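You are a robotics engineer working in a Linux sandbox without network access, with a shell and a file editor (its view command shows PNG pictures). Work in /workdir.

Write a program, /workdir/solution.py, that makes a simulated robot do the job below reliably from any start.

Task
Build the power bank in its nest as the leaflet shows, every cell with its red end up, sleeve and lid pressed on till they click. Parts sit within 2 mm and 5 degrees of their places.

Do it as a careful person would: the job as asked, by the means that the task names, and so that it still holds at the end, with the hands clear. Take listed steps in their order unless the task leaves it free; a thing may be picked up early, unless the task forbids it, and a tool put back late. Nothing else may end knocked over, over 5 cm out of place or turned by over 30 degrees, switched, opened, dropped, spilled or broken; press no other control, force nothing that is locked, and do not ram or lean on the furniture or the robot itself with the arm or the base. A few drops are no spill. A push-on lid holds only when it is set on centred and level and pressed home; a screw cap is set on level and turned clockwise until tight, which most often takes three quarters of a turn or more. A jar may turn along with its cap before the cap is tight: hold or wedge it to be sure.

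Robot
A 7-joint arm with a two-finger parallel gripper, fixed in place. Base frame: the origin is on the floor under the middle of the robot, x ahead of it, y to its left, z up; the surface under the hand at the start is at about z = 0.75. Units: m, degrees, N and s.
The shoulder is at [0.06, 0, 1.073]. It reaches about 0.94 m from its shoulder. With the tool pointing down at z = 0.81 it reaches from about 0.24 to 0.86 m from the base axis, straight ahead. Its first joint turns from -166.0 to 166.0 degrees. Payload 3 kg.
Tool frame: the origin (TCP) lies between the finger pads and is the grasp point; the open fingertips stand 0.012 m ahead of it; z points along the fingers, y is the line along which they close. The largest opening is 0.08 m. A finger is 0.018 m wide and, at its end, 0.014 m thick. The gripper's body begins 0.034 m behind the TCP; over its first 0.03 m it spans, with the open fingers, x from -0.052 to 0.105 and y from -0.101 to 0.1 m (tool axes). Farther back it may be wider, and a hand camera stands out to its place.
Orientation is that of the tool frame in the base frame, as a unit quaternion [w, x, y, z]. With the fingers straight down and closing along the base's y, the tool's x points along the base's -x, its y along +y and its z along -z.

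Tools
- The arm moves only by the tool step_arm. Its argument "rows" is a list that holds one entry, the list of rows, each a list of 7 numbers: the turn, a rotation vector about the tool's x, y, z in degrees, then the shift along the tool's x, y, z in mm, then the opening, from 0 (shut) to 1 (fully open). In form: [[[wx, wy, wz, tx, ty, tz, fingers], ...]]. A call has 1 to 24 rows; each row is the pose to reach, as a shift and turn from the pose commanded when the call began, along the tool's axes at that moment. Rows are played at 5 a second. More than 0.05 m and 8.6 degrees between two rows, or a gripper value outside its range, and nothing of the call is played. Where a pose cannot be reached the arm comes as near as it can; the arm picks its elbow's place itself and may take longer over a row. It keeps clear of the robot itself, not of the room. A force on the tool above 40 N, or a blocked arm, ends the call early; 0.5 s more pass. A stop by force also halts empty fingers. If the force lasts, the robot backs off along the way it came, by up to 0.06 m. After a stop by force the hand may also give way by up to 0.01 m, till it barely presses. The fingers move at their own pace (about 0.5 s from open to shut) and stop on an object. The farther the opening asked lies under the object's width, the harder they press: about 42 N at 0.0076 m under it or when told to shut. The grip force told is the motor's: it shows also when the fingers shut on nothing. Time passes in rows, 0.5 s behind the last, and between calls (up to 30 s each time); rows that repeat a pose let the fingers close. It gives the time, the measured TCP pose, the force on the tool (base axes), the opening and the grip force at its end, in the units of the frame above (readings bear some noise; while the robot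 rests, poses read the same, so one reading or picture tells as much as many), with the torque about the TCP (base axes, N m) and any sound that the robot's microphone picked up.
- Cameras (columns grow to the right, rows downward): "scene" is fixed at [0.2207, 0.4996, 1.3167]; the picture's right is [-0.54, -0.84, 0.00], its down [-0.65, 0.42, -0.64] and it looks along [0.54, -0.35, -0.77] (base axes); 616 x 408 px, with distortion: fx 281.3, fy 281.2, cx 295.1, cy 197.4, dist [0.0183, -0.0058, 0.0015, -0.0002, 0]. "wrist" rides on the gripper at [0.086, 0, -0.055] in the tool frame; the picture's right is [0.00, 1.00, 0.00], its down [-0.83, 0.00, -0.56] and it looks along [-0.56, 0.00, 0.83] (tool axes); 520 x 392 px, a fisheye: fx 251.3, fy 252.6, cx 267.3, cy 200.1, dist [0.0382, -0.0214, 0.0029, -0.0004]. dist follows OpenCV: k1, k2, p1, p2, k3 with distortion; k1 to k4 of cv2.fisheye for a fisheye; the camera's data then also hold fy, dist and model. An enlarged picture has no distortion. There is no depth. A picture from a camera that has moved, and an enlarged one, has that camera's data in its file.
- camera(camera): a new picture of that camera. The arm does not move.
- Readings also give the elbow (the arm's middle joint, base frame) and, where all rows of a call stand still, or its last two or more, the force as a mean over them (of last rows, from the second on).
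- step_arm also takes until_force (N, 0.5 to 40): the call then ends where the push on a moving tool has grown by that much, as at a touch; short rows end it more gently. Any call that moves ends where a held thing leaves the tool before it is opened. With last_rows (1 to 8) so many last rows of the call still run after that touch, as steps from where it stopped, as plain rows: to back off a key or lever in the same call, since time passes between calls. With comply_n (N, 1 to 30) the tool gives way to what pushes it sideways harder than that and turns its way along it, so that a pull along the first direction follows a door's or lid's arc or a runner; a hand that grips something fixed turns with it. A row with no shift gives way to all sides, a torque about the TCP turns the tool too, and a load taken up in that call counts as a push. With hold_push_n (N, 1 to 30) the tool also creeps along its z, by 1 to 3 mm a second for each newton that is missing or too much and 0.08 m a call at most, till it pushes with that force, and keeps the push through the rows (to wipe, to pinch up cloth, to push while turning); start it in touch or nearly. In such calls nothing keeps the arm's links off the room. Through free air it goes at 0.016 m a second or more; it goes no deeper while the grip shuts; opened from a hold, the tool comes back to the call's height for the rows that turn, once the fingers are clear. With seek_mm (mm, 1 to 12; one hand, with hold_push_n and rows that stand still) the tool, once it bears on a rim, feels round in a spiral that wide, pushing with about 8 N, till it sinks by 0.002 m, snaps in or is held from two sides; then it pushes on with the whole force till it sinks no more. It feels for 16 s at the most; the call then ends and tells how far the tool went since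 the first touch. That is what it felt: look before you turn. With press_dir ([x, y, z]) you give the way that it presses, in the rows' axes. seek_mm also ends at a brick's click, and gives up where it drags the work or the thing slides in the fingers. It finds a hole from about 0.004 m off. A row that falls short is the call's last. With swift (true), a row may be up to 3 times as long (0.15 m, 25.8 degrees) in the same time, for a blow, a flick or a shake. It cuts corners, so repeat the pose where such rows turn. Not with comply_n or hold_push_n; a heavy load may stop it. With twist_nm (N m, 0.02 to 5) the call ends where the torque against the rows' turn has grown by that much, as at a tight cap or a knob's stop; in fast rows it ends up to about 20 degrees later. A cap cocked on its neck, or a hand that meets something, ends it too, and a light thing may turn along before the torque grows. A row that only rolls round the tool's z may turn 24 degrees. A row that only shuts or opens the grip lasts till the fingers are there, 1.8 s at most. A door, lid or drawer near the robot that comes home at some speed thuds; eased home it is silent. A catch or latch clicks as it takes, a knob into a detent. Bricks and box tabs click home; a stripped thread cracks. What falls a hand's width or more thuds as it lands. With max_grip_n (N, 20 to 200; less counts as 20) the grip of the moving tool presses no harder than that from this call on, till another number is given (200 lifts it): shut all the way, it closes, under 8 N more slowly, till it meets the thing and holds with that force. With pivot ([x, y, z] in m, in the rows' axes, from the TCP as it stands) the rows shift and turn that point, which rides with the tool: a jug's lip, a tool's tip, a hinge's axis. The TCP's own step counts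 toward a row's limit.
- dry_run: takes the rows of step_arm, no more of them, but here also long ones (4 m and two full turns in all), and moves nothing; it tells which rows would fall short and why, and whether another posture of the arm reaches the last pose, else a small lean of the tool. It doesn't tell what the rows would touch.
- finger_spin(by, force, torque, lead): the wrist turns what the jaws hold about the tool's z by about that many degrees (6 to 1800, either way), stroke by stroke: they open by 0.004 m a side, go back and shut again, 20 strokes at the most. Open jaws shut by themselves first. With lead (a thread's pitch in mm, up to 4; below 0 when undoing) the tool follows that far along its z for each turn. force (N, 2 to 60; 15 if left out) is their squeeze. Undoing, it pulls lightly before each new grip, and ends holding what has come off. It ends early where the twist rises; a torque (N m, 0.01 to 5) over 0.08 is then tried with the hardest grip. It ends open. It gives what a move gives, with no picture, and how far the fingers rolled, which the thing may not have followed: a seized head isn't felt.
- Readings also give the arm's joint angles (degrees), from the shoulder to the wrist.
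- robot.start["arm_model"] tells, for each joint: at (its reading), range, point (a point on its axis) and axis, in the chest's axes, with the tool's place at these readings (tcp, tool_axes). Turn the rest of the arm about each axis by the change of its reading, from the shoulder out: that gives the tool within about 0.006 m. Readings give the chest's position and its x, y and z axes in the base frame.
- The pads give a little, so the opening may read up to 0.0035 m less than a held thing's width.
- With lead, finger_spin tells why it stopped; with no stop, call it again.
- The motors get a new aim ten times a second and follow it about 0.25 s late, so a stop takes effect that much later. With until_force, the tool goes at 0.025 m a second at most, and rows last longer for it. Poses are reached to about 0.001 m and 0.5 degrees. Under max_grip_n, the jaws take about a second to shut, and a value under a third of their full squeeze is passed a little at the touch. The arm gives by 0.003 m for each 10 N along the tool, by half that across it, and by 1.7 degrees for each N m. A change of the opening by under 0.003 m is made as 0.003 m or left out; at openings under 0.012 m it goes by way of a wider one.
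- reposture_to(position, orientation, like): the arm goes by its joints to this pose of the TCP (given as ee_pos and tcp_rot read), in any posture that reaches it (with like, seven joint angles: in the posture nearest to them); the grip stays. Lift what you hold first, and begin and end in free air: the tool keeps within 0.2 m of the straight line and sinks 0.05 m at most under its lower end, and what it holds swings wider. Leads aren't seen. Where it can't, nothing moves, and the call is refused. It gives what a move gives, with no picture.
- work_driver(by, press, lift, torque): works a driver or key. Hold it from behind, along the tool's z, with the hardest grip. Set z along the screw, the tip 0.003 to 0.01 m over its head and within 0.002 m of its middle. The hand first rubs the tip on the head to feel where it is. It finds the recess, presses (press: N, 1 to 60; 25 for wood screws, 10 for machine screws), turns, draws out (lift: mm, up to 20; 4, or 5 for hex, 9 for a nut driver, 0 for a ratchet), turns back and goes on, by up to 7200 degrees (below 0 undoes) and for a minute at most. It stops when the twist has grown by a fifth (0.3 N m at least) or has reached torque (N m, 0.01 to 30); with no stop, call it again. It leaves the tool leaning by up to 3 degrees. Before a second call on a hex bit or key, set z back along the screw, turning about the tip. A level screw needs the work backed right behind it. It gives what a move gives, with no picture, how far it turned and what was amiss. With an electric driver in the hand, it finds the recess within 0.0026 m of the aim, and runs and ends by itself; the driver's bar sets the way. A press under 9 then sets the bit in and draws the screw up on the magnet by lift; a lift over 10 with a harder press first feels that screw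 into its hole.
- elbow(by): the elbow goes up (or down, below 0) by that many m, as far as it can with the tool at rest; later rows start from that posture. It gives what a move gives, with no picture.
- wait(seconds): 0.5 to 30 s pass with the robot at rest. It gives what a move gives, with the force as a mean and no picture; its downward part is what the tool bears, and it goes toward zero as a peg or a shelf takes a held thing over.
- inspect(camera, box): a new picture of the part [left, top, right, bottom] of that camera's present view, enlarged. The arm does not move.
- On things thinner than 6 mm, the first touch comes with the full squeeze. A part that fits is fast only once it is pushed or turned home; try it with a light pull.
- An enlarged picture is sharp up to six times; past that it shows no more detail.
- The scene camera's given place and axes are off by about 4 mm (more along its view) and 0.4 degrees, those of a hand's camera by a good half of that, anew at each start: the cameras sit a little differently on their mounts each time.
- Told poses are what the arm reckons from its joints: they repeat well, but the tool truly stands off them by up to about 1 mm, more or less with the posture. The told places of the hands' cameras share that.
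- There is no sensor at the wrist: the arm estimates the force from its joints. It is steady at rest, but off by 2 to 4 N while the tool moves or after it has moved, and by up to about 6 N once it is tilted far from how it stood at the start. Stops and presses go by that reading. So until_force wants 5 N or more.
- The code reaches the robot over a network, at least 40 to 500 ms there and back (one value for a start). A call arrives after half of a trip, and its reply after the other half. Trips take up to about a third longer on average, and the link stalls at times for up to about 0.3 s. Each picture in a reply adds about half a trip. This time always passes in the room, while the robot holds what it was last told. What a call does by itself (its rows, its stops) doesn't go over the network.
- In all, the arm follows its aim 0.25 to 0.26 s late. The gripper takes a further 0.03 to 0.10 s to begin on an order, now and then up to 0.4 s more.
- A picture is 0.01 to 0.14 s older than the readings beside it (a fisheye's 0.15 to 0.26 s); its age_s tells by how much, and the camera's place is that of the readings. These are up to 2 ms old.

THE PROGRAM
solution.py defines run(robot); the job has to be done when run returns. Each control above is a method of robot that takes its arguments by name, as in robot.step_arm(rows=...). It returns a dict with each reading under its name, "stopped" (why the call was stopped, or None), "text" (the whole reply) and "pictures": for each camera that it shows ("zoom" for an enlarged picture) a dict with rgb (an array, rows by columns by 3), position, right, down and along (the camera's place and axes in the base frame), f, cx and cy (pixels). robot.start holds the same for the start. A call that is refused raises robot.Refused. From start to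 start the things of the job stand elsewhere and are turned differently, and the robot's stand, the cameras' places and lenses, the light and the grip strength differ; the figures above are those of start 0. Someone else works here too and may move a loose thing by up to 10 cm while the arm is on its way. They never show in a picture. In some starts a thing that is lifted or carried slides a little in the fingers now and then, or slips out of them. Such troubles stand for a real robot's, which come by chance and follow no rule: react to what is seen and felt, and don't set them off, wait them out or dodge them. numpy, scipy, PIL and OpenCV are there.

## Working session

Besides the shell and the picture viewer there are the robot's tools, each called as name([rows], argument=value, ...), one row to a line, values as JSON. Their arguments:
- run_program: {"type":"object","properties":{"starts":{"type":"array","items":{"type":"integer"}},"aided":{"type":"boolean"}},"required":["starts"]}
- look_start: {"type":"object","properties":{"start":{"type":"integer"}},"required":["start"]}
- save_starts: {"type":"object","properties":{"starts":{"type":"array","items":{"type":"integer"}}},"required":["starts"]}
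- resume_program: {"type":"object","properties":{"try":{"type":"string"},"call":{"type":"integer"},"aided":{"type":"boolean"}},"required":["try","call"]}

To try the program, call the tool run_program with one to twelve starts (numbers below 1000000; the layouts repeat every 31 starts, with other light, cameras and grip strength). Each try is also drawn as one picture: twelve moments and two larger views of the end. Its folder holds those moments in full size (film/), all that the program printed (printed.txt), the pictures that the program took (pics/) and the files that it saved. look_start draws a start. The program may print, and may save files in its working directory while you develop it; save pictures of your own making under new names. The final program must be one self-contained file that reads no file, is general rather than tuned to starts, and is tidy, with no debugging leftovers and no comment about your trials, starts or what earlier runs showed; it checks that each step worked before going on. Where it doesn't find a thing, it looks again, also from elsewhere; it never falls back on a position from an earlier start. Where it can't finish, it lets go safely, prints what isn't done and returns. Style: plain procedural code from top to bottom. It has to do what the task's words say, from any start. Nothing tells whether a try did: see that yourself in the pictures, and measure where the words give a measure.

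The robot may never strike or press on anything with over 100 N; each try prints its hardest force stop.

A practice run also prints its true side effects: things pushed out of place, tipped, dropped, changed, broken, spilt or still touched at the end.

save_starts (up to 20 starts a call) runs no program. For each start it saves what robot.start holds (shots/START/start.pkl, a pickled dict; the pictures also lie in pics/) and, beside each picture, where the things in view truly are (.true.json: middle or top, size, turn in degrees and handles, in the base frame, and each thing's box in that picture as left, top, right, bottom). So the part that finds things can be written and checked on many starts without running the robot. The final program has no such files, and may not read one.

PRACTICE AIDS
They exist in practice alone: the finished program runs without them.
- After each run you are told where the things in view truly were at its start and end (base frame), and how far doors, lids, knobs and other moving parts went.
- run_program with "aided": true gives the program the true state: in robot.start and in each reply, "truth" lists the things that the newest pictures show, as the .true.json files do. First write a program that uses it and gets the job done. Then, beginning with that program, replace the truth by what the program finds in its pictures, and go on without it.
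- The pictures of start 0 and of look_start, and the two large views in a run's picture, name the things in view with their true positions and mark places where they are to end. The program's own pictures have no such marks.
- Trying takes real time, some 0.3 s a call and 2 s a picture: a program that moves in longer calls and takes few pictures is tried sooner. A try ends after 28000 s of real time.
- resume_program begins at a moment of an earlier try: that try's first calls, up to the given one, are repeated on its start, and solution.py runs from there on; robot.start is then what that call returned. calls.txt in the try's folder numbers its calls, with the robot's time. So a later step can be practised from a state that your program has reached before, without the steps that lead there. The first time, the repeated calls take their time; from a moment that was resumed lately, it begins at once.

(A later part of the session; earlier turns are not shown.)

```bash
cd /workdir && ls src dev && wc -l src/*.py && cat dev/build.sh
```

```text
dims: hole pitch 22, hole d19 chamfer to 21.3; cap pocket 57x37 (60x40 at top); block 42x14; lid flange ~5 + plug 6, slot 43x15; nest plate ~124x99 (z .756), frame 90x68; rails 2mm
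capture range of all chamfers ~ +-1.4mm; reading noise ~0.15mm/0.06deg per picture
Final program is built from src/*.py by dev/build.sh (concatenation)
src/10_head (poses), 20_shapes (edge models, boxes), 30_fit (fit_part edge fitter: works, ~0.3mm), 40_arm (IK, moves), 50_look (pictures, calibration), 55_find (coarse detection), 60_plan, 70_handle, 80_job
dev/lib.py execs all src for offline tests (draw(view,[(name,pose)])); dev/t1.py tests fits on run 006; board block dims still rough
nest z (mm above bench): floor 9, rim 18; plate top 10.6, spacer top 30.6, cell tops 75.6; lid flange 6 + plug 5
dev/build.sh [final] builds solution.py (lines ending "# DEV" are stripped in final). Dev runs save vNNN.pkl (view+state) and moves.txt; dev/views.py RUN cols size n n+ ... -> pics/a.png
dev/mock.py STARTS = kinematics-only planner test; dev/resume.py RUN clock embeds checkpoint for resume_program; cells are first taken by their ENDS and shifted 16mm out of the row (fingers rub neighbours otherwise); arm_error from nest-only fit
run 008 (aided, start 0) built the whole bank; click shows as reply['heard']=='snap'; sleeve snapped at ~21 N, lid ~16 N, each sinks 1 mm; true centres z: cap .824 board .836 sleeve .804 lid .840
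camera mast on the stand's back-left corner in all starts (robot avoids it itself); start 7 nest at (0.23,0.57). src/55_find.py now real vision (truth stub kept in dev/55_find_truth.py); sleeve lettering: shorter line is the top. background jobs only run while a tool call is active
dev:
55_find_truth.py
C0.pkl
base.py
build.sh
d1.txt
d2.txt
dims.py
kin.py
lib.py
lst.py
mock.py
mock.txt
mock2.txt
mont.py
rect.py
resume.py
t1.py
t2.py
t3.py
t4.py
t5.py
t6.py
t7.py
t8.py
views.py

src:
10_head.py
15_dev.py
20_shapes.py
30_fit.py
40_arm.py
50_look.py
55_find.py
60_plan.py
70_handle.py
80_job.py
   71 src/10_head.py
   32 src/15_dev.py
  167 src/20_shapes.py
  169 src/30_fit.py
  184 src/40_arm.py
  100 src/50_look.py
  303 src/55_find.py
  267 src/60_plan.py
  160 src/70_handle.py
  103 src/80_job.py
 1556 total
#!/bin/bash
# build.sh [final]: concatenates src into solution.py; final strips the "# DEV" lines
cd /workdir
if [ "$1" = final ]; then cat src/*.py | grep -v '# DEV$' > solution.py; else cat src/*.py > solution.py; fi
python3 -m py_compile solution.py && wc -l solution.py
```

```bash
cd /workdir && cat src/10_head.py src/15_dev.py src/20_shapes.py
```

```text
"""Builds the power bank in its nest: plate, spacer, six cells, cap, board, sleeve, lid.

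Lengths are in metres unless they are multiplied by MM. A pose is a 4 x 4 matrix. A part's frame
lies in the middle of its underside, x along its long side and z up as it stands in the bank.
The bench frame lies on the bench under the nest, x toward the leaflet.
"""
from types import SimpleNamespace

import cv2
import numpy as np
from scipy import ndimage
from scipy.optimize import least_squares
from scipy.spatial.transform import Rotation

MM = 0.001
UP = np.array([0.0, 0.0, 1.0])


class Trouble(Exception):
    """A step did not work out; it may be tried again."""


# ---------------------------------------------------------------- poses

def pose_of(position=(0, 0, 0), rotation=np.eye(3)):
    pose = np.eye(4)
    pose[:3, :3], pose[:3, 3] = rotation, position
    return pose


def shift(x=0.0, y=0.0, z=0.0):
    return pose_of((x, y, z))


def turn(axis, degrees):
    return pose_of(rotation=Rotation.from_euler(axis, degrees, degrees=True).as_matrix())


def inverse(pose):
    return np.linalg.inv(pose)


def apply(pose, points):
    return np.asarray(points) @ pose[:3, :3].T + pose[:3, 3]


def unit(vectors):
    return vectors / (np.linalg.norm(vectors, axis=-1, keepdims=True) + 1e-12)


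def step_of(vector):
    """The pose of a shift and a rotation vector (radians)."""
    return pose_of(vector[:3], Rotation.from_rotvec(vector[3:]).as_matrix())


def vector_of(pose):
    return np.r_[pose[:3, 3], Rotation.from_matrix(pose[:3, :3]).as_rotvec()]


def heading(vector):
    return np.degrees(np.arctan2(vector[1], vector[0]))


def angle_between(a, b):
    return np.degrees(np.arccos(np.clip(unit(a) @ unit(b), -1, 1)))


def distance(a, b):
    return np.linalg.norm(a[:3, 3] - b[:3, 3])


import pickle, builtins  # DEV
def print(*a):  # DEV
    builtins.print(*a, file=open("log.txt", "a"))  # DEV
    if str(a[0]).startswith(("TROUBLE", "errors", "Not done", "Done")): builtins.print(*a)  # DEV
np.set_printoptions(precision=3, suppress=True, linewidth=200)  # DEV
def log(job, kind, goal):  # DEV
    r = job.reply; extra = {k: v for k, v in r.items() if 'sound' in k or 'heard' in k}  # DEV
    open("moves.txt", "a").write(f"{r['clock']} {kind} {r['ee_pos']} err {((job.tool[:3,3]-goal[:3,3])*1e3).round(1)} F {r['contact_force']} open {r['opening']} q {job.joints.round().astype(int)} {(r['stopped'] or '')[:70]} {extra or ''}\n")  # DEV
    if extra: print("SOUND", r['clock'], extra)  # DEV
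def note(name, pose, support, before=None):  # DEV
    before = pose if before is None else before  # DEV
    print(f"  fit {name} {pose[:3,3].round(4).tolist()} d {((pose[:3,3]-before[:3,3])*1e3).round(1)} {np.degrees(vector_of(pose @ inverse(before))[3:]).round(1)} s {support:.2f}")  # DEV
def keep_view(job, picture, view):  # DEV
    job.count = getattr(job, "count", 0) + 1  # DEV
    state = {k: getattr(job, k, None) for k in ("held", "loose", "built", "correction", "mount", "nest", "bench", "opening", "tool")}  # DEV
    pickle.dump(dict(pic={**picture, "rgb": cv2.imencode(".jpg", picture["rgb"][..., ::-1], [cv2.IMWRITE_JPEG_QUALITY, 97, cv2.IMWRITE_JPEG_SAMPLING_FACTOR, cv2.IMWRITE_JPEG_SAMPLING_FACTOR_444])[1]}, state=state, clock=job.reply["clock"], truth=job.picture_truth), open(f"v{job.count:03d}.pkl", "wb"))  # DEV
    job.seen = getattr(job, "seen", [])[-60:] + list(job.picture_truth or [])  # DEV
    open("log.txt", "a").write(f"  view {job.count} t={job.reply['clock']}\n")  # DEV
def checkpoint(job, name):  # DEV
    print("=====", name, job.reply["clock"])  # DEV
    state = {k: v for k, v in vars(job).items() if k not in ("robot", "reply")}; state["lens"] = SimpleNamespace(**{**vars(job.lens), "image": job.lens.image.astype(np.uint8) * 0})  # DEV
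    pickle.dump(state, open(f"c{job.reply['clock']:06.1f}.pkl", "wb"))  # DEV
RESUME = None  # DEV
ONLY_SURVEY = True  # DEV
def compare(job):  # DEV
    things = {tuple(t["centre"]): t for t in job.seen}.values(); out = ""  # DEV
    for p in job.loose:  # DEV
        ts = [t for t in things if t["name"].endswith(p.name) and (p.name != "cell" or "battery" in t["name"])]  # DEV
        if ts:  # DEV
            t = min(ts, key=lambda t: np.linalg.norm(t["centre"] - middle_of(p))); axis = p.pose[:3, 0] if is_upright(p.pose) else np.cross(UP, p.pose[:3, 2])  # DEV
            out += f" {p.name[:3]} {np.linalg.norm((t['centre'] - middle_of(p))[:2]) * 1e3:.0f}/{(heading(axis) - t['yaw'] + 90) % (360 if p.name == 'sleeve' else 180) - 90:.0f}"  # DEV
    print("errors", out)  # DEV
# ---------------------------------------------------------------- shapes of the parts

def prism(length, width, radius, low, high, at=(0, 0), edges="top bottom sides"):
    """A rounded box in mm, with the edges of it that show in a picture."""
    return SimpleNamespace(half=np.array([length, width]) * MM / 2, radius=radius * MM, low=low * MM,
                           high=high * MM, at=np.array(at) * MM, edges=edges.split())


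def block(length, width, low, high, at=(0, 0)):
    """A box in mm, as its middle and its half sizes."""
    return np.array([*at, (low + high) / 2]) * MM, np.array([length, width, high - low]) * MM / 2


def walls(length, width, thickness, low, high):
    return ([block(length, thickness, low, high, (0, side * (width - thickness) / 2)) for side in (-1, 1)]
            + [block(thickness, width, low, high, (side * (length - thickness) / 2, 0)) for side in (-1, 1)])


HOLES = [(x, y) for x in (-22, 0, 22) for y in (-11, 11)]
CELL_RADIUS, CELL_LENGTH = 9.2 * MM, 65 * MM
RIM = 18 * MM

OUTLINES = {
    "nest": [prism(120.6, 96.4, 5, 0, 5.6, edges="top"), prism(90.6, 67.6, 4, 6, 11.6, edges="top"),
             prism(79.2, 57, 0, 6, 12, edges="top"), prism(75, 53, 3, 6, 17.6, edges="top"),
             prism(70.4, 48.3, 0, 9, 16.5, edges="top"),
             prism(8, 8, 4, 6, 7.8, (-53.5, 0), "top"), prism(8, 8, 4, 6, 7.8, (53.5, 0), "top")],
    "plate": [prism(69, 47, 3, 0, 1.5, edges="contour")] + [prism(12.2, 12.2, 6.1, 0, 1.9, at, "top") for at in HOLES],
    "spacer": [prism(69, 47, 3, 0, 20)] + [prism(21.1, 21.1, 10.55, 0, 20, at, "top") for at in HOLES],
    "cell": [prism(18.4, 18.4, 9.2, 0.2, 64.7)],
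    "cap": [prism(69.1, 47.1, 3, 0, 12.2), prism(59.3, 39.2, 0, 0, 12.2, edges="top"),
            prism(8, 6, 0, 0, 9.6, (-20, 0), "top"), prism(8, 6, 0, 0, 9.6, (20, 0), "top")],
    "board": [prism(55.8, 36, 1.5, 0, 1.2, edges="contour"), prism(41.9, 14, 0.3, 1.2, 15.6),
              prism(39.9, 12, 0, 0, 16.6, edges="top"), prism(5.3, 5.3, 2.65, 0, 17, edges="top")],
    "sleeve": [prism(75, 53, 3.7, 0, 72), prism(70.3, 48.2, 0, 1.1, 70.9, edges="top bottom")],
    "lid": [prism(74.9, 53, 4, 5.5, 11), prism(43.2, 16, 0, 0, 11, edges="top")],
}
BODIES = {
    "nest": ([block(120, 96, 0, 5.6)] + walls(90, 67, 5, 6, 11.6) + walls(74, 52, 1.8, 6, 16.5)
             + walls(75, 53, 1.2, 6, 17.6)),
    "plate": [block(69, 47, 0, 1.5)],
    "spacer": [block(69, 43, 0, 20), block(65, 47, 0, 20)],
    "cell": [block(17, 7, 0, 65), block(7, 17, 0, 65), block(13, 13, 0, 65)],
    "cap": [block(69, 43, 0, 9.5), block(65, 47, 0, 9.5)] + walls(67.5, 45.5, 4, 9.5, 12),
    "board": [block(56, 36, 0, 1.2), block(42, 14, 1.2, 15.6), block(40, 12, 15.6, 16.6)],
    "sleeve": ([block(72.6, 50.6, 1.4, 70.6)] + [block(68, 1.2, 0, 72, (0, y)) for y in (-25.9, 25.9)]
               + [block(1.2, 46, 0, 72, (x, 0)) for x in (-36.9, 36.9)]),
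    "lid": [block(75, 47, 5, 11), block(69, 53, 5, 11), block(69, 47, 0, 5)],
}


def part_of(name, pose):
    return SimpleNamespace(name=name, pose=pose, moves=0)


def middle_of(part):
    return apply(part.pose, BODIES[part.name][0][0])


def boxes_of(name, pose):
    return [(pose @ shift(*middle), half) for middle, half in BODIES[name]]


def rim_pieces(shape):
    """Short pieces of a prism's outline: five points each, and the outward normals there."""
    along = np.linspace(-0.4, 0.4, 5)
    if shape.radius >= shape.half.min() - 1e-6:
        count = 12 if shape.radius > 8 * MM else 6
        angles = (np.arange(count)[:, None] + along) * 2 * np.pi / count
        normals = np.stack([np.cos(angles), np.sin(angles)], -1)
        return shape.at + shape.radius * normals, normals
    points, normals = [], []
    for normal in np.array([[1.0, 0], [-1, 0], [0, 1], [0, -1]]):
        tangent = normal[::-1]
        reach = np.abs(tangent) @ shape.half - max(shape.radius, 0.7 * MM)
        count = max(1, round(reach / (3 * MM)))
        spots = ((np.arange(count)[:, None] + 0.5 + along) / count * 2 - 1) * reach
        points.append(shape.at + normal * shape.half + spots[..., None] * tangent)
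        normals.append(np.broadcast_to(normal, points[-1].shape))
    return np.concatenate(points), np.concatenate(normals)


def edge_pieces(name, eye):
    """The pieces of a part's edges that face an eye; both are given in the part's frame."""
    pieces = []
    for shape in OUTLINES[name]:
        points, normals = rim_pieces(shape)
        facing = np.sum(normals[:, 2] * (eye[:2] - points[:, 2]), -1) > 0
        every = np.ones(len(points), bool)
        top = every if eye[2] > shape.high else facing
        bottom = every if eye[2] < shape.low else facing
        if "contour" in shape.edges:
            top = ~facing
        for height, keep, kind in ((shape.high, top, "top"), (shape.low, bottom, "bottom")):
            if kind in shape.edges or "contour" in shape.edges:
                pieces.append(np.concatenate([points[keep], np.full((keep.sum(), 5, 1), height)], -1))
        if "sides" in shape.edges:
            count = max(1, round((shape.high - shape.low) / (6 * MM)))
            heights = shape.low + (shape.high - shape.low) / count * (
                np.arange(count)[:, None] + np.linspace(0.15, 0.85, 5))
            for corner in np.array([[1, 1], [1, -1], [-1, 1], [-1, -1]]):
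                middle = shape.at + corner * (shape.half - shape.radius)
                toward = eye[:2] - middle
                spread = np.arccos(min(1.0, shape.radius / np.linalg.norm(toward)))
                for angle in np.radians(heading(toward)) + np.array([-spread, spread]):
                    normal = np.array([np.cos(angle), np.sin(angle)])
                    if np.all(normal * corner > 0):
                        spot = np.broadcast_to(middle + shape.radius * normal, (count, 5, 2))
                        pieces.append(np.concatenate([spot, heights[..., None]], -1))
    return np.concatenate(pieces)


def hidden(points, eye, boxes, margin=0.0):
    """Which points lie behind one of the boxes, seen from the eye."""
    result = np.zeros(len(points), bool)
    for pose, half in boxes:
        start = (points - pose[:3, 3]) @ pose[:3, :3]
        ray = (eye - points) @ pose[:3, :3] + 1e-12
        size = np.maximum(half + margin, 1e-5)
        a, b = (-size - start) / ray, (size - start) / ray
        enter, leave = np.minimum(a, b).max(1), np.maximum(a, b).min(1)
        result |= (enter < leave) & (leave > 0) & (enter < 1)
    return result


def gap_to(points, boxes):
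    """How far each point is from the nearest box; below 0 inside one."""
    gaps = np.full(len(points), 1.0)
    for pose, half in boxes:
        out = np.abs((points - pose[:3, 3]) @ pose[:3, :3]) - half
        gaps = np.minimum(gaps, np.linalg.norm(np.maximum(out, 0), axis=1) + np.minimum(out.max(1), 0))
    return gaps


def hand_boxes(tool, opening):
    side = opening / MM / 2
    parts = [block(64, 204, -100, -36)]
    for sign in (-1, 1):
        parts += [block(18, 14, -7, 12, (0, sign * (side + 7))), block(20, 18, -36, -7, (0, sign * (side + 17)))]
    return [(tool @ shift(*middle), half) for middle, half in parts]


def box_points(middle, half, spacing):
    """Points all over the faces of a box."""
    lines = [np.linspace(-h, h, 2 + int(2 * h / spacing)) for h in half]
    points = np.stack(np.meshgrid(*lines), -1).reshape(-1, 3)
    return middle + points[np.any(np.abs(points) > half - 1e-9, 1)]


def points_of(name):
    return np.concatenate([box_points(*body, 8 * MM) for body in BODIES[name]])


PALM_POINTS = np.concatenate([box_points(*body, 12 * MM) for body in (
    block(44, 202, -44, -34), block(84, 202, -110, -44, (-10, 0)), block(36, 44, -95, -44, (87, 0)),
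    block(110, 110, -250, -110))])


def finger_points(opening):
    """Points round both fingers, whose ends have rounded corners."""
    outline = [(x * sign, z) for sign in (-1, 1) for x, z in ((0, 12), (4.5, 12), (7.7, 10.7), (9, 7.5), (9, 0), (9, -7))]
    points = [(x, y, z) for x, z in outline for y in (0, 7, 14)]
    points += [(x, y, z) for x in (-10, 10) for z, ys in ((-18, (14, 21)), (-26, (12, 26))) for y in ys]
    points = np.array(points) * MM + [0, opening / 2, 0]
    return np.concatenate([points, points * [1, -1, 1]])
```

```bash
cd /workdir && cat src/30_fit.py src/40_arm.py
```

```text
# ---------------------------------------------------------------- pictures and edge fitting

def view_of(picture, correction=np.eye(4)):
    """A picture with its camera's pose, as told and as corrected."""
    axes = np.stack([picture["right"], picture["down"], picture["along"]], 1)
    told = pose_of(picture["position"], Rotation.from_matrix(axes).as_matrix())
    return SimpleNamespace(image=np.asarray(picture["rgb"], np.float32), told=told, pose=told @ correction,
                           f=np.array([picture["f"], picture.get("fy", picture["f"])]),
                           centre=np.array([picture["cx"], picture["cy"]]), dist=picture.get("dist"),
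                           fisheye=picture.get("model") == "fisheye", boxes=[])


def project(view, points):
    local = (np.asarray(points) - view.pose[:3, 3]) @ view.pose[:3, :3]
    flat, depth, k = local[..., :2], local[..., 2:], view.dist
    if view.fisheye:
        off = np.linalg.norm(flat, axis=-1, keepdims=True) + 1e-12
        t = np.minimum(np.arctan2(off, depth), 1.6)
        flat = flat / off * t * (1 + k[0] * t**2 + k[1] * t**4 + k[2] * t**6 + k[3] * t**8)
    else:
        flat = np.clip(flat / np.maximum(depth, 1e-4), -2, 2)
        if k is not None:
            r2 = np.sum(flat**2, -1, keepdims=True)
            p = np.array([k[3], k[2]])
            flat = flat * (1 + k[0] * r2 + k[1] * r2**2 + k[4] * r2**3 + 2 * (flat @ p)[..., None]) + r2 * p
    return view.centre + view.f * flat


def in_picture(view, pixels, margin=2):
    size = np.array(view.image.shape[1::-1])
    inside = np.all((pixels > margin) & (pixels < size - 1 - margin), -1)
    if view.fisheye:
        inside &= np.linalg.norm((pixels - view.centre) / view.f, axis=-1) < 1.05
    return inside


def colours_at(view, pixels):
    flat = pixels.reshape(-1, pixels.shape[-2], 2).astype(np.float32)
    colours = cv2.remap(view.image, flat[..., 0], flat[..., 1], cv2.INTER_LINEAR, borderMode=cv2.BORDER_REPLICATE)
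    return colours.reshape(*pixels.shape[:-1], 3)


def edge_profiles(view, name, pose, frame, reach):
    """For each visible piece of edge: how strong the picture's edges are across it, within reach (m),
    and how many pixels it moves across itself for a step of the part along and about the frame's axes."""
    eye = view.pose[:3, 3]
    points = apply(pose, edge_pieces(name, apply(inverse(pose), eye)))
    pixels = project(view, points)
    keep = in_picture(view, pixels, 4).all(1) & (np.linalg.norm(pixels[:, 4] - pixels[:, 0], axis=1) > 1)
    for end in (0, 4):
        keep &= ~hidden(points[:, end], eye, boxes_of(name, pose), -0.4 * MM)
        keep &= ~hidden(points[:, end], eye, view.boxes)
    points, pixels = points[keep], pixels[keep]
    if len(points) < 4:
        return None
    scale = view.f[0] / np.linalg.norm(pose[:3, 3] - eye)
    span = int(np.ceil(reach * scale)) + 4
    tangents = unit(np.gradient(pixels, axis=1))
    normals = np.stack([-tangents[..., 1], tangents[..., 0]], -1)
    offsets = np.arange(-2 * span, 2 * span + 1) / 2
    strips = colours_at(view, pixels[:, :, None] + normals[:, :, None] * offsets[:, None]).mean(1)
    slopes = ndimage.gaussian_filter1d(np.sqrt(strips + 8), 1.6, axis=1, order=1)
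    strength = np.linalg.norm(slopes, axis=-1)
    middle = points[:, 2]
    moves = [np.broadcast_to(axis, middle.shape) for axis in frame[:3, :3].T]
    moves += [np.cross(axis, middle - frame[:3, 3]) for axis in frame[:3, :3].T]
    rates = np.stack([np.sum((project(view, middle + 1e-5 * move) - pixels[:, 2]) * normals[:, 2], -1) / 1e-5
                      for move in moves], 1)
    return SimpleNamespace(strength=strength, span=span, rates=rates, scale=scale, points=points)


def edge_peaks(profile):
    """Sub-pixel offsets of the profiles' samples, and the weights of those that are peaks."""
    s = profile.strength
    before, after = np.roll(s, 1, 1), np.roll(s, -1, 1)
    peak = (s > before) & (s >= after) & (s > 0.03)
    peak[:, [0, -1]] = False
    fine = np.where(peak, 0.5 * (before - after) / np.minimum(before - 2 * s + after, -1e-9), 0)
    return (np.arange(s.shape[1]) + fine) / 2 - profile.span, peak * s / (s + 0.15)


def settle_on_edges(profiles, step, spread, widths):
    """Draws the step onto the nearest edges; gives the step and each piece's miss (m) and edge weight."""
    peaks = [edge_peaks(profile) for profile in profiles]
    rates = np.concatenate([profile.rates / profile.scale for profile in profiles])
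    for width in widths:
        aims, weights = [], []
        for profile, (offsets, weight) in zip(profiles, peaks):
            miss = (offsets - (profile.rates @ step)[:, None]) / profile.scale
            liking = weight / (1 + (miss / max(width, 0.6 / profile.scale))**2)**2
            rows, best = np.arange(len(miss)), liking.argmax(1)
            aims.append(offsets[rows, best] / profile.scale)
            weights.append(np.stack([liking[rows, best], weight[rows, best]]))
        aims, (liking, weight) = np.concatenate(aims), np.concatenate(weights, 1)
        scaled = rates * spread
        normal = scaled.T @ (scaled * liking[:, None]) + (0.4 * MM)**2 * np.eye(6)
        step = spread * np.linalg.solve(normal, scaled.T @ (aims * liking))
    return step, aims - rates @ step, weight, liking


def seen_past(view, boxes):
    """The same view with more things in the way."""
    return SimpleNamespace(**{**vars(view), "boxes": view.boxes + boxes})


def profiles_of(views, parts, motion, frame, reach):
    profiles = []
    for part in parts:
        others = [box for other in parts if other is not part for box in boxes_of(other.name, motion @ other.pose)]
        profiles += [edge_profiles(seen_past(view, others), part.name, motion @ part.pose, frame, reach)
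                     for view in views]
    return [profile for profile in profiles if profile]


def fit_parts(views, parts, spread, frame=None, loose=0):
    """Fits the edges of parts, moved as one, to the pictures. spread: how far they may be off, along (mm)
    and about (degrees) the frame's axes; loose: what is allowed on top of that once they are caught.
    Gives the motion and the share of the visible edges that the pictures bear out."""
    to_si = np.array([MM] * 3 + [np.pi / 180] * 3)
    spread, motion = np.array(spread, float) * to_si, np.eye(4)
    if frame is None:
        frame = pose_of(middle_of(parts[-1]))
    reach = np.linalg.norm(spread[:3]) + 0.04 * np.linalg.norm(spread[3:]) + 1.5 * MM
    profiles = profiles_of(views, parts, motion, frame, reach)
    if not profiles:
        return motion, 0.0
    steps = np.random.default_rng(0).uniform(-1, 1, (3000, 6)) * spread
    steps[0] = 0
    scores = 0
    for profile in profiles:
        blur = max(1.5, 0.16 * reach * profile.scale)
        strength = ndimage.gaussian_filter1d(profile.strength / (profile.strength + 0.25), blur, axis=1)
        index = np.rint(2 * (steps @ profile.rates.T + profile.span)).astype(int)
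        scores = scores + strength[np.arange(len(strength)), index.clip(0, strength.shape[1] - 1)].sum(1)
    tries = [settle_on_edges(profiles, steps[i], spread, np.array([1.2, 0.8, 0.5, 0.4]) * MM)
             for i in np.argsort(-scores)[:10]]
    step = max(tries, key=lambda result: result[3].sum())[0]
    for _ in range(2):
        motion = frame @ step_of(step) @ inverse(frame) @ motion
        profiles = profiles_of(views, parts, motion, frame, 1.5 * MM)
        if not profiles:
            return motion, 0.0
        step, miss, weight, _ = settle_on_edges(profiles, np.zeros(6), spread + loose * to_si,
                                                np.array([0.6, 0.45, 0.35, 0.35]) * MM)
    near = np.concatenate([np.full(len(p.rates), max(0.45 * MM, 0.8 / p.scale)) for p in profiles])
    support = np.sum(np.minimum(1, weight / 0.4) * (np.abs(miss) < near)) / max(len(miss), 12)
    return frame @ step_of(step) @ inverse(frame) @ motion, float(support)


def fit_part(views, name, pose, spread, frame=None, loose=0):
    """The fitted pose of one part, and its support."""
    motion, support = fit_parts(views, [part_of(name, pose)], spread, frame, loose)
    return motion @ pose, support


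def red_end_matches(view, pose):
    """Whether a cell is purple along its body and red at its top end, as far as these show."""
    eye = apply(inverse(pose), view.pose[:3, 3])
    angles = np.radians(heading(eye) + np.array([-55, -30, 30, 55]))
    heights = np.array([4, 15, 25, 35, 45, 59.5, 61.5]) * MM
    points = apply(pose, [[CELL_RADIUS * np.cos(a), CELL_RADIUS * np.sin(a), z] for z in heights for a in angles])
    pixels = project(view, points)
    shown = in_picture(view, pixels) & ~hidden(points, view.pose[:3, 3], view.boxes)
    red, green, blue = colours_at(view, pixels).T + 4
    right = np.where(np.repeat(heights, 4) > 55 * MM, red > 1.35 * np.maximum(green, blue), blue > 1.2 * green)
    ends = shown & np.repeat((heights < 5 * MM) | (heights > 55 * MM), 4)
    return right[shown].sum() >= 0.6 * shown.sum() and right[ends].sum() >= 0.4 * ends.sum()


# ---------------------------------------------------------------- the arm

FULL_OPENING = 80 * MM
DOWN = turn("y", 180)


def take_reading(job, reply):
    w, x, y, z = reply["tcp_rot"]
    job.reply = reply
    job.tool = pose_of(reply["ee_pos"], Rotation.from_quat([x, y, z, w]).as_matrix())
    job.joints = np.array(reply["joint angles"], float)
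    job.opening = reply["opening"]
    job.clicks += any(word in str(reply.get("heard")) for word in ("snap", "click"))


def arm_frames(job, joints):
    """For rows of joint angles: the tool's places and axes, and the joints' places and axes."""
    model, chest = job.arm, job.chest
    rotation, offset = np.tile(np.eye(3), (len(joints), 1, 1)), np.zeros((len(joints), 3))
    places, axes = [], []
    for i in range(7):
        point, axis = chest + model["point"][i], unit(np.array(model["axis"][i], float))
        places.append(rotation @ point + offset)
        axes.append(rotation @ axis)
        cross, angle = np.cross(np.eye(3), axis), np.radians(joints[:, i] - model["at"][i])[:, None, None]
        rotation = rotation @ (np.eye(3) + np.sin(angle) * cross + (1 - np.cos(angle)) * (cross @ cross))
        offset = places[-1] - rotation @ point
    return (rotation @ (chest + model["tcp"]) + offset, rotation @ np.array(model["tool_axes"]).T,
            np.stack(places, 1), np.stack(axes, 1))


def solve_joints(job, goal, joints, rounds):
    """Draws rows of joint angles to a tool pose, the third joint held. Gives them and which arrived."""
    low, high = np.array(job.arm["range"]).T
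    for _ in range(rounds):
        tcp, rotation, places, axes = arm_frames(job, joints)
        twist = Rotation.from_matrix(goal[:3, :3] @ rotation.transpose(0, 2, 1)).as_rotvec()
        error = np.c_[goal[:3, 3] - tcp, 0.3 * twist]
        rates = np.concatenate([np.cross(axes, tcp[:, None] - places), 0.3 * axes], 2)
        rates[:, 2] = 0
        normal = rates.transpose(0, 2, 1) @ rates + 1e-4 * np.eye(6)
        change = np.degrees(rates @ np.linalg.solve(normal, error[..., None]))[..., 0]
        joints = np.clip(joints + change / np.maximum(1, np.abs(change).max(1, keepdims=True) / 20), low, high)
    return joints, np.linalg.norm(error, axis=1) < 0.5 * MM


def within_reach(job, goal):
    return np.linalg.norm(apply(goal, [0, 0, -0.207]) - job.shoulder) < 0.805


def postures(job, goals):
    """Postures for the first of some tool poses from which the arm can go on through the others,
    the most comfortable first, and their costs."""
    if not all(within_reach(job, goal) for goal in goals):
        return np.zeros((0, 7)), np.zeros(0)
    low, high = np.array(job.arm["range"]).T
    bearing = heading(goals[0][:3, 3] - job.shoulder)
    seeds = np.array([[bearing - swivel, 40, swivel, 105, forearm, 35, roll] for swivel in (-30, -15, 0, 15, 30)
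                      for forearm in (-100, 0, 100) for roll in (-160, -45, 70)], float)
    first, good = solve_joints(job, goals[0], seeds, 35)
    first = first[good]
    if len(first) == 0:
        return first, np.zeros(0)
    first = first[np.unique(np.round(first[:, [2, 4, 6]] / 5), axis=0, return_index=True)[1]]
    joints, costs = first, np.zeros(len(first))
    for goal in goals:
        joints, good = solve_joints(job, goal, joints, 10)
        margin = np.minimum(joints - low, high - joints)
        margin[:, 3] -= 18
        cost = ((joints[:, 2] / 30)**2 + np.sum(np.maximum(0, 22 - margin)**2, 1) / 100
                + np.maximum(0, 22 - joints[:, 5]) / 8 + np.abs(joints - first).max(1) / 40)
        wrist_height = arm_frames(job, joints)[2][:, 4, 2] - job.bench[2, 3]
        costs = np.maximum(costs, np.where(good & (margin.min(1) > 2) & (wrist_height > 0.085), cost, np.inf))
    order = np.argsort(costs)[:np.isfinite(costs).sum()]
    return first[order], costs[order]


def check_hold(job):
    if job.held and job.opening < job.held.width - 4 * MM:
        name, job.held = job.held.name, None
        raise Trouble(f"the {name} slipped out of the fingers")


def move(job, goal, step=40 * MM, guard=None, rest=0, **options):
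    """Moves the tool straight to a pose, by at most step a row. With a guard (N) the move ends at a touch.
    Tells whether it was stopped by one; any other stop is trouble."""
    if guard:
        options["until_force"] = guard
    while True:
        way = vector_of(inverse(job.aim) @ goal)
        count = int(max(1, np.ceil(np.linalg.norm(way[:3]) / step), np.ceil(np.degrees(np.linalg.norm(way[3:])) / 6)))
        played = min(count, 24 - rest)
        rows = [[*np.degrees(way[3:]) * k / count, *way[:3] / MM * k / count, job.fingers / FULL_OPENING]
                for k in range(1, played + 1)]
        rows += rows[-1:] * (rest if played == count else 0)
        take_reading(job, job.robot.step_arm(rows=[np.array(rows).tolist()], **options))
        job.aim = job.aim @ step_of(way * played / count)
        stopped = job.reply["stopped"]
        log(job, "move", goal)  # DEV
        if stopped:
            job.aim = job.tool
        check_hold(job)
        if stopped:
            if guard and "force" in stopped:
                return True
            raise Trouble(f"the arm was stopped: {stopped}")
        if played == count:
            return False


def move_exactly(job, goal, tolerance=0.35 * MM, step=10 * MM):
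    """Moves to a pose and makes up for what the joints' friction leaves over."""
    move(job, goal, step, rest=1)
    for _ in range(4):
        miss = inverse(job.tool) @ goal
        if np.linalg.norm(miss[:3, 3]) < tolerance:
            break
        move(job, job.aim @ step_of(0.8 * vector_of(miss)), rest=1)


def set_fingers(job, opening):
    job.fingers = float(np.clip(opening, 0, FULL_OPENING))
    move(job, job.aim, rest=2)


def raised(pose, height):
    return shift(z=height) @ pose


def path_is_clear(job, start, end, boxes):
    """Whether the hand, its load and the wrist keep off the boxes from one posture to another."""
    count = 3 + int(np.abs(end - start).max() / 2.5)
    tcp, rotation, places, _ = arm_frames(job, np.linspace(start, end, count))
    points = np.concatenate([PALM_POINTS[::2], finger_points(job.opening)])
    if job.held:
        points = np.concatenate([points, apply(job.held.pose, points_of(job.held.name))])
    points = (points @ rotation.transpose(0, 2, 1) + tcp[:, None]).reshape(-1, 3)
    points = points[points[:, 2] < job.bench[2, 3] + 0.3]
    return gap_to(points, boxes).min(initial=1) > 7 * MM and gap_to(places[:, 4], boxes).min() > 0.075


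def swing(job, goal, joints, depth=0):
    """Goes by the joints to a posture; in halves where the robot won't take it in one."""
    x, y, z, w = Rotation.from_matrix(goal[:3, :3]).as_quat().tolist()
    try:
        reply = job.robot.reposture_to(position=goal[:3, 3].tolist(), orientation=[w, x, y, z], like=joints.tolist())
    except job.robot.Refused as refusal:
        if depth == 2:
            raise Trouble(f"the arm can't get there: {refusal}")
        halfway = (job.joints + joints) / 2
        tcp, rotation, _, _ = arm_frames(job, halfway[None])
        swing(job, pose_of(tcp[0], Rotation.from_matrix(rotation[0]).as_matrix()), halfway, depth + 1)
        swing(job, goal, joints, depth + 1)
        return
    take_reading(job, reply)
    job.aim = job.tool if reply["stopped"] else goal
    log(job, "swing", goal)  # DEV
    check_hold(job)
    if reply["stopped"]:
        raise Trouble(f"the arm was stopped: {reply['stopped']}")


def travel(job, goal, onward=()):
    """Takes the tool to a pose, as low as the things on the bench allow, in a posture that suits
    the poses that follow."""
    choices, costs = postures(job, [goal, *onward])
    order = np.argsort(costs + np.abs(choices - job.joints).max(1) / 150)
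    boxes = obstacles(job)
    floor = min(job.aim[2, 3], goal[2, 3])
    for joints in choices[order[:4]]:
        for height in floor + np.array([0, 0.02, 0.04, 0.06, 0.09, 0.12, 0.16, 0.22]):
            start, end = (raised(pose, max(0, height - pose[2, 3])) for pose in (job.aim, goal))
            (first,), reached_start = solve_joints(job, start, job.joints[None], 12)
            (last,), reached_end = solve_joints(job, end, joints[None], 12)
            if reached_start[0] and reached_end[0] and path_is_clear(job, first, last, boxes):
                if distance(start, job.aim) > MM:
                    move(job, start, 20 * MM)
                swing(job, end, last)
                if distance(end, goal) > MM:
                    move(job, goal, 20 * MM)
                return
    raise Trouble("no clear way for the arm")
```

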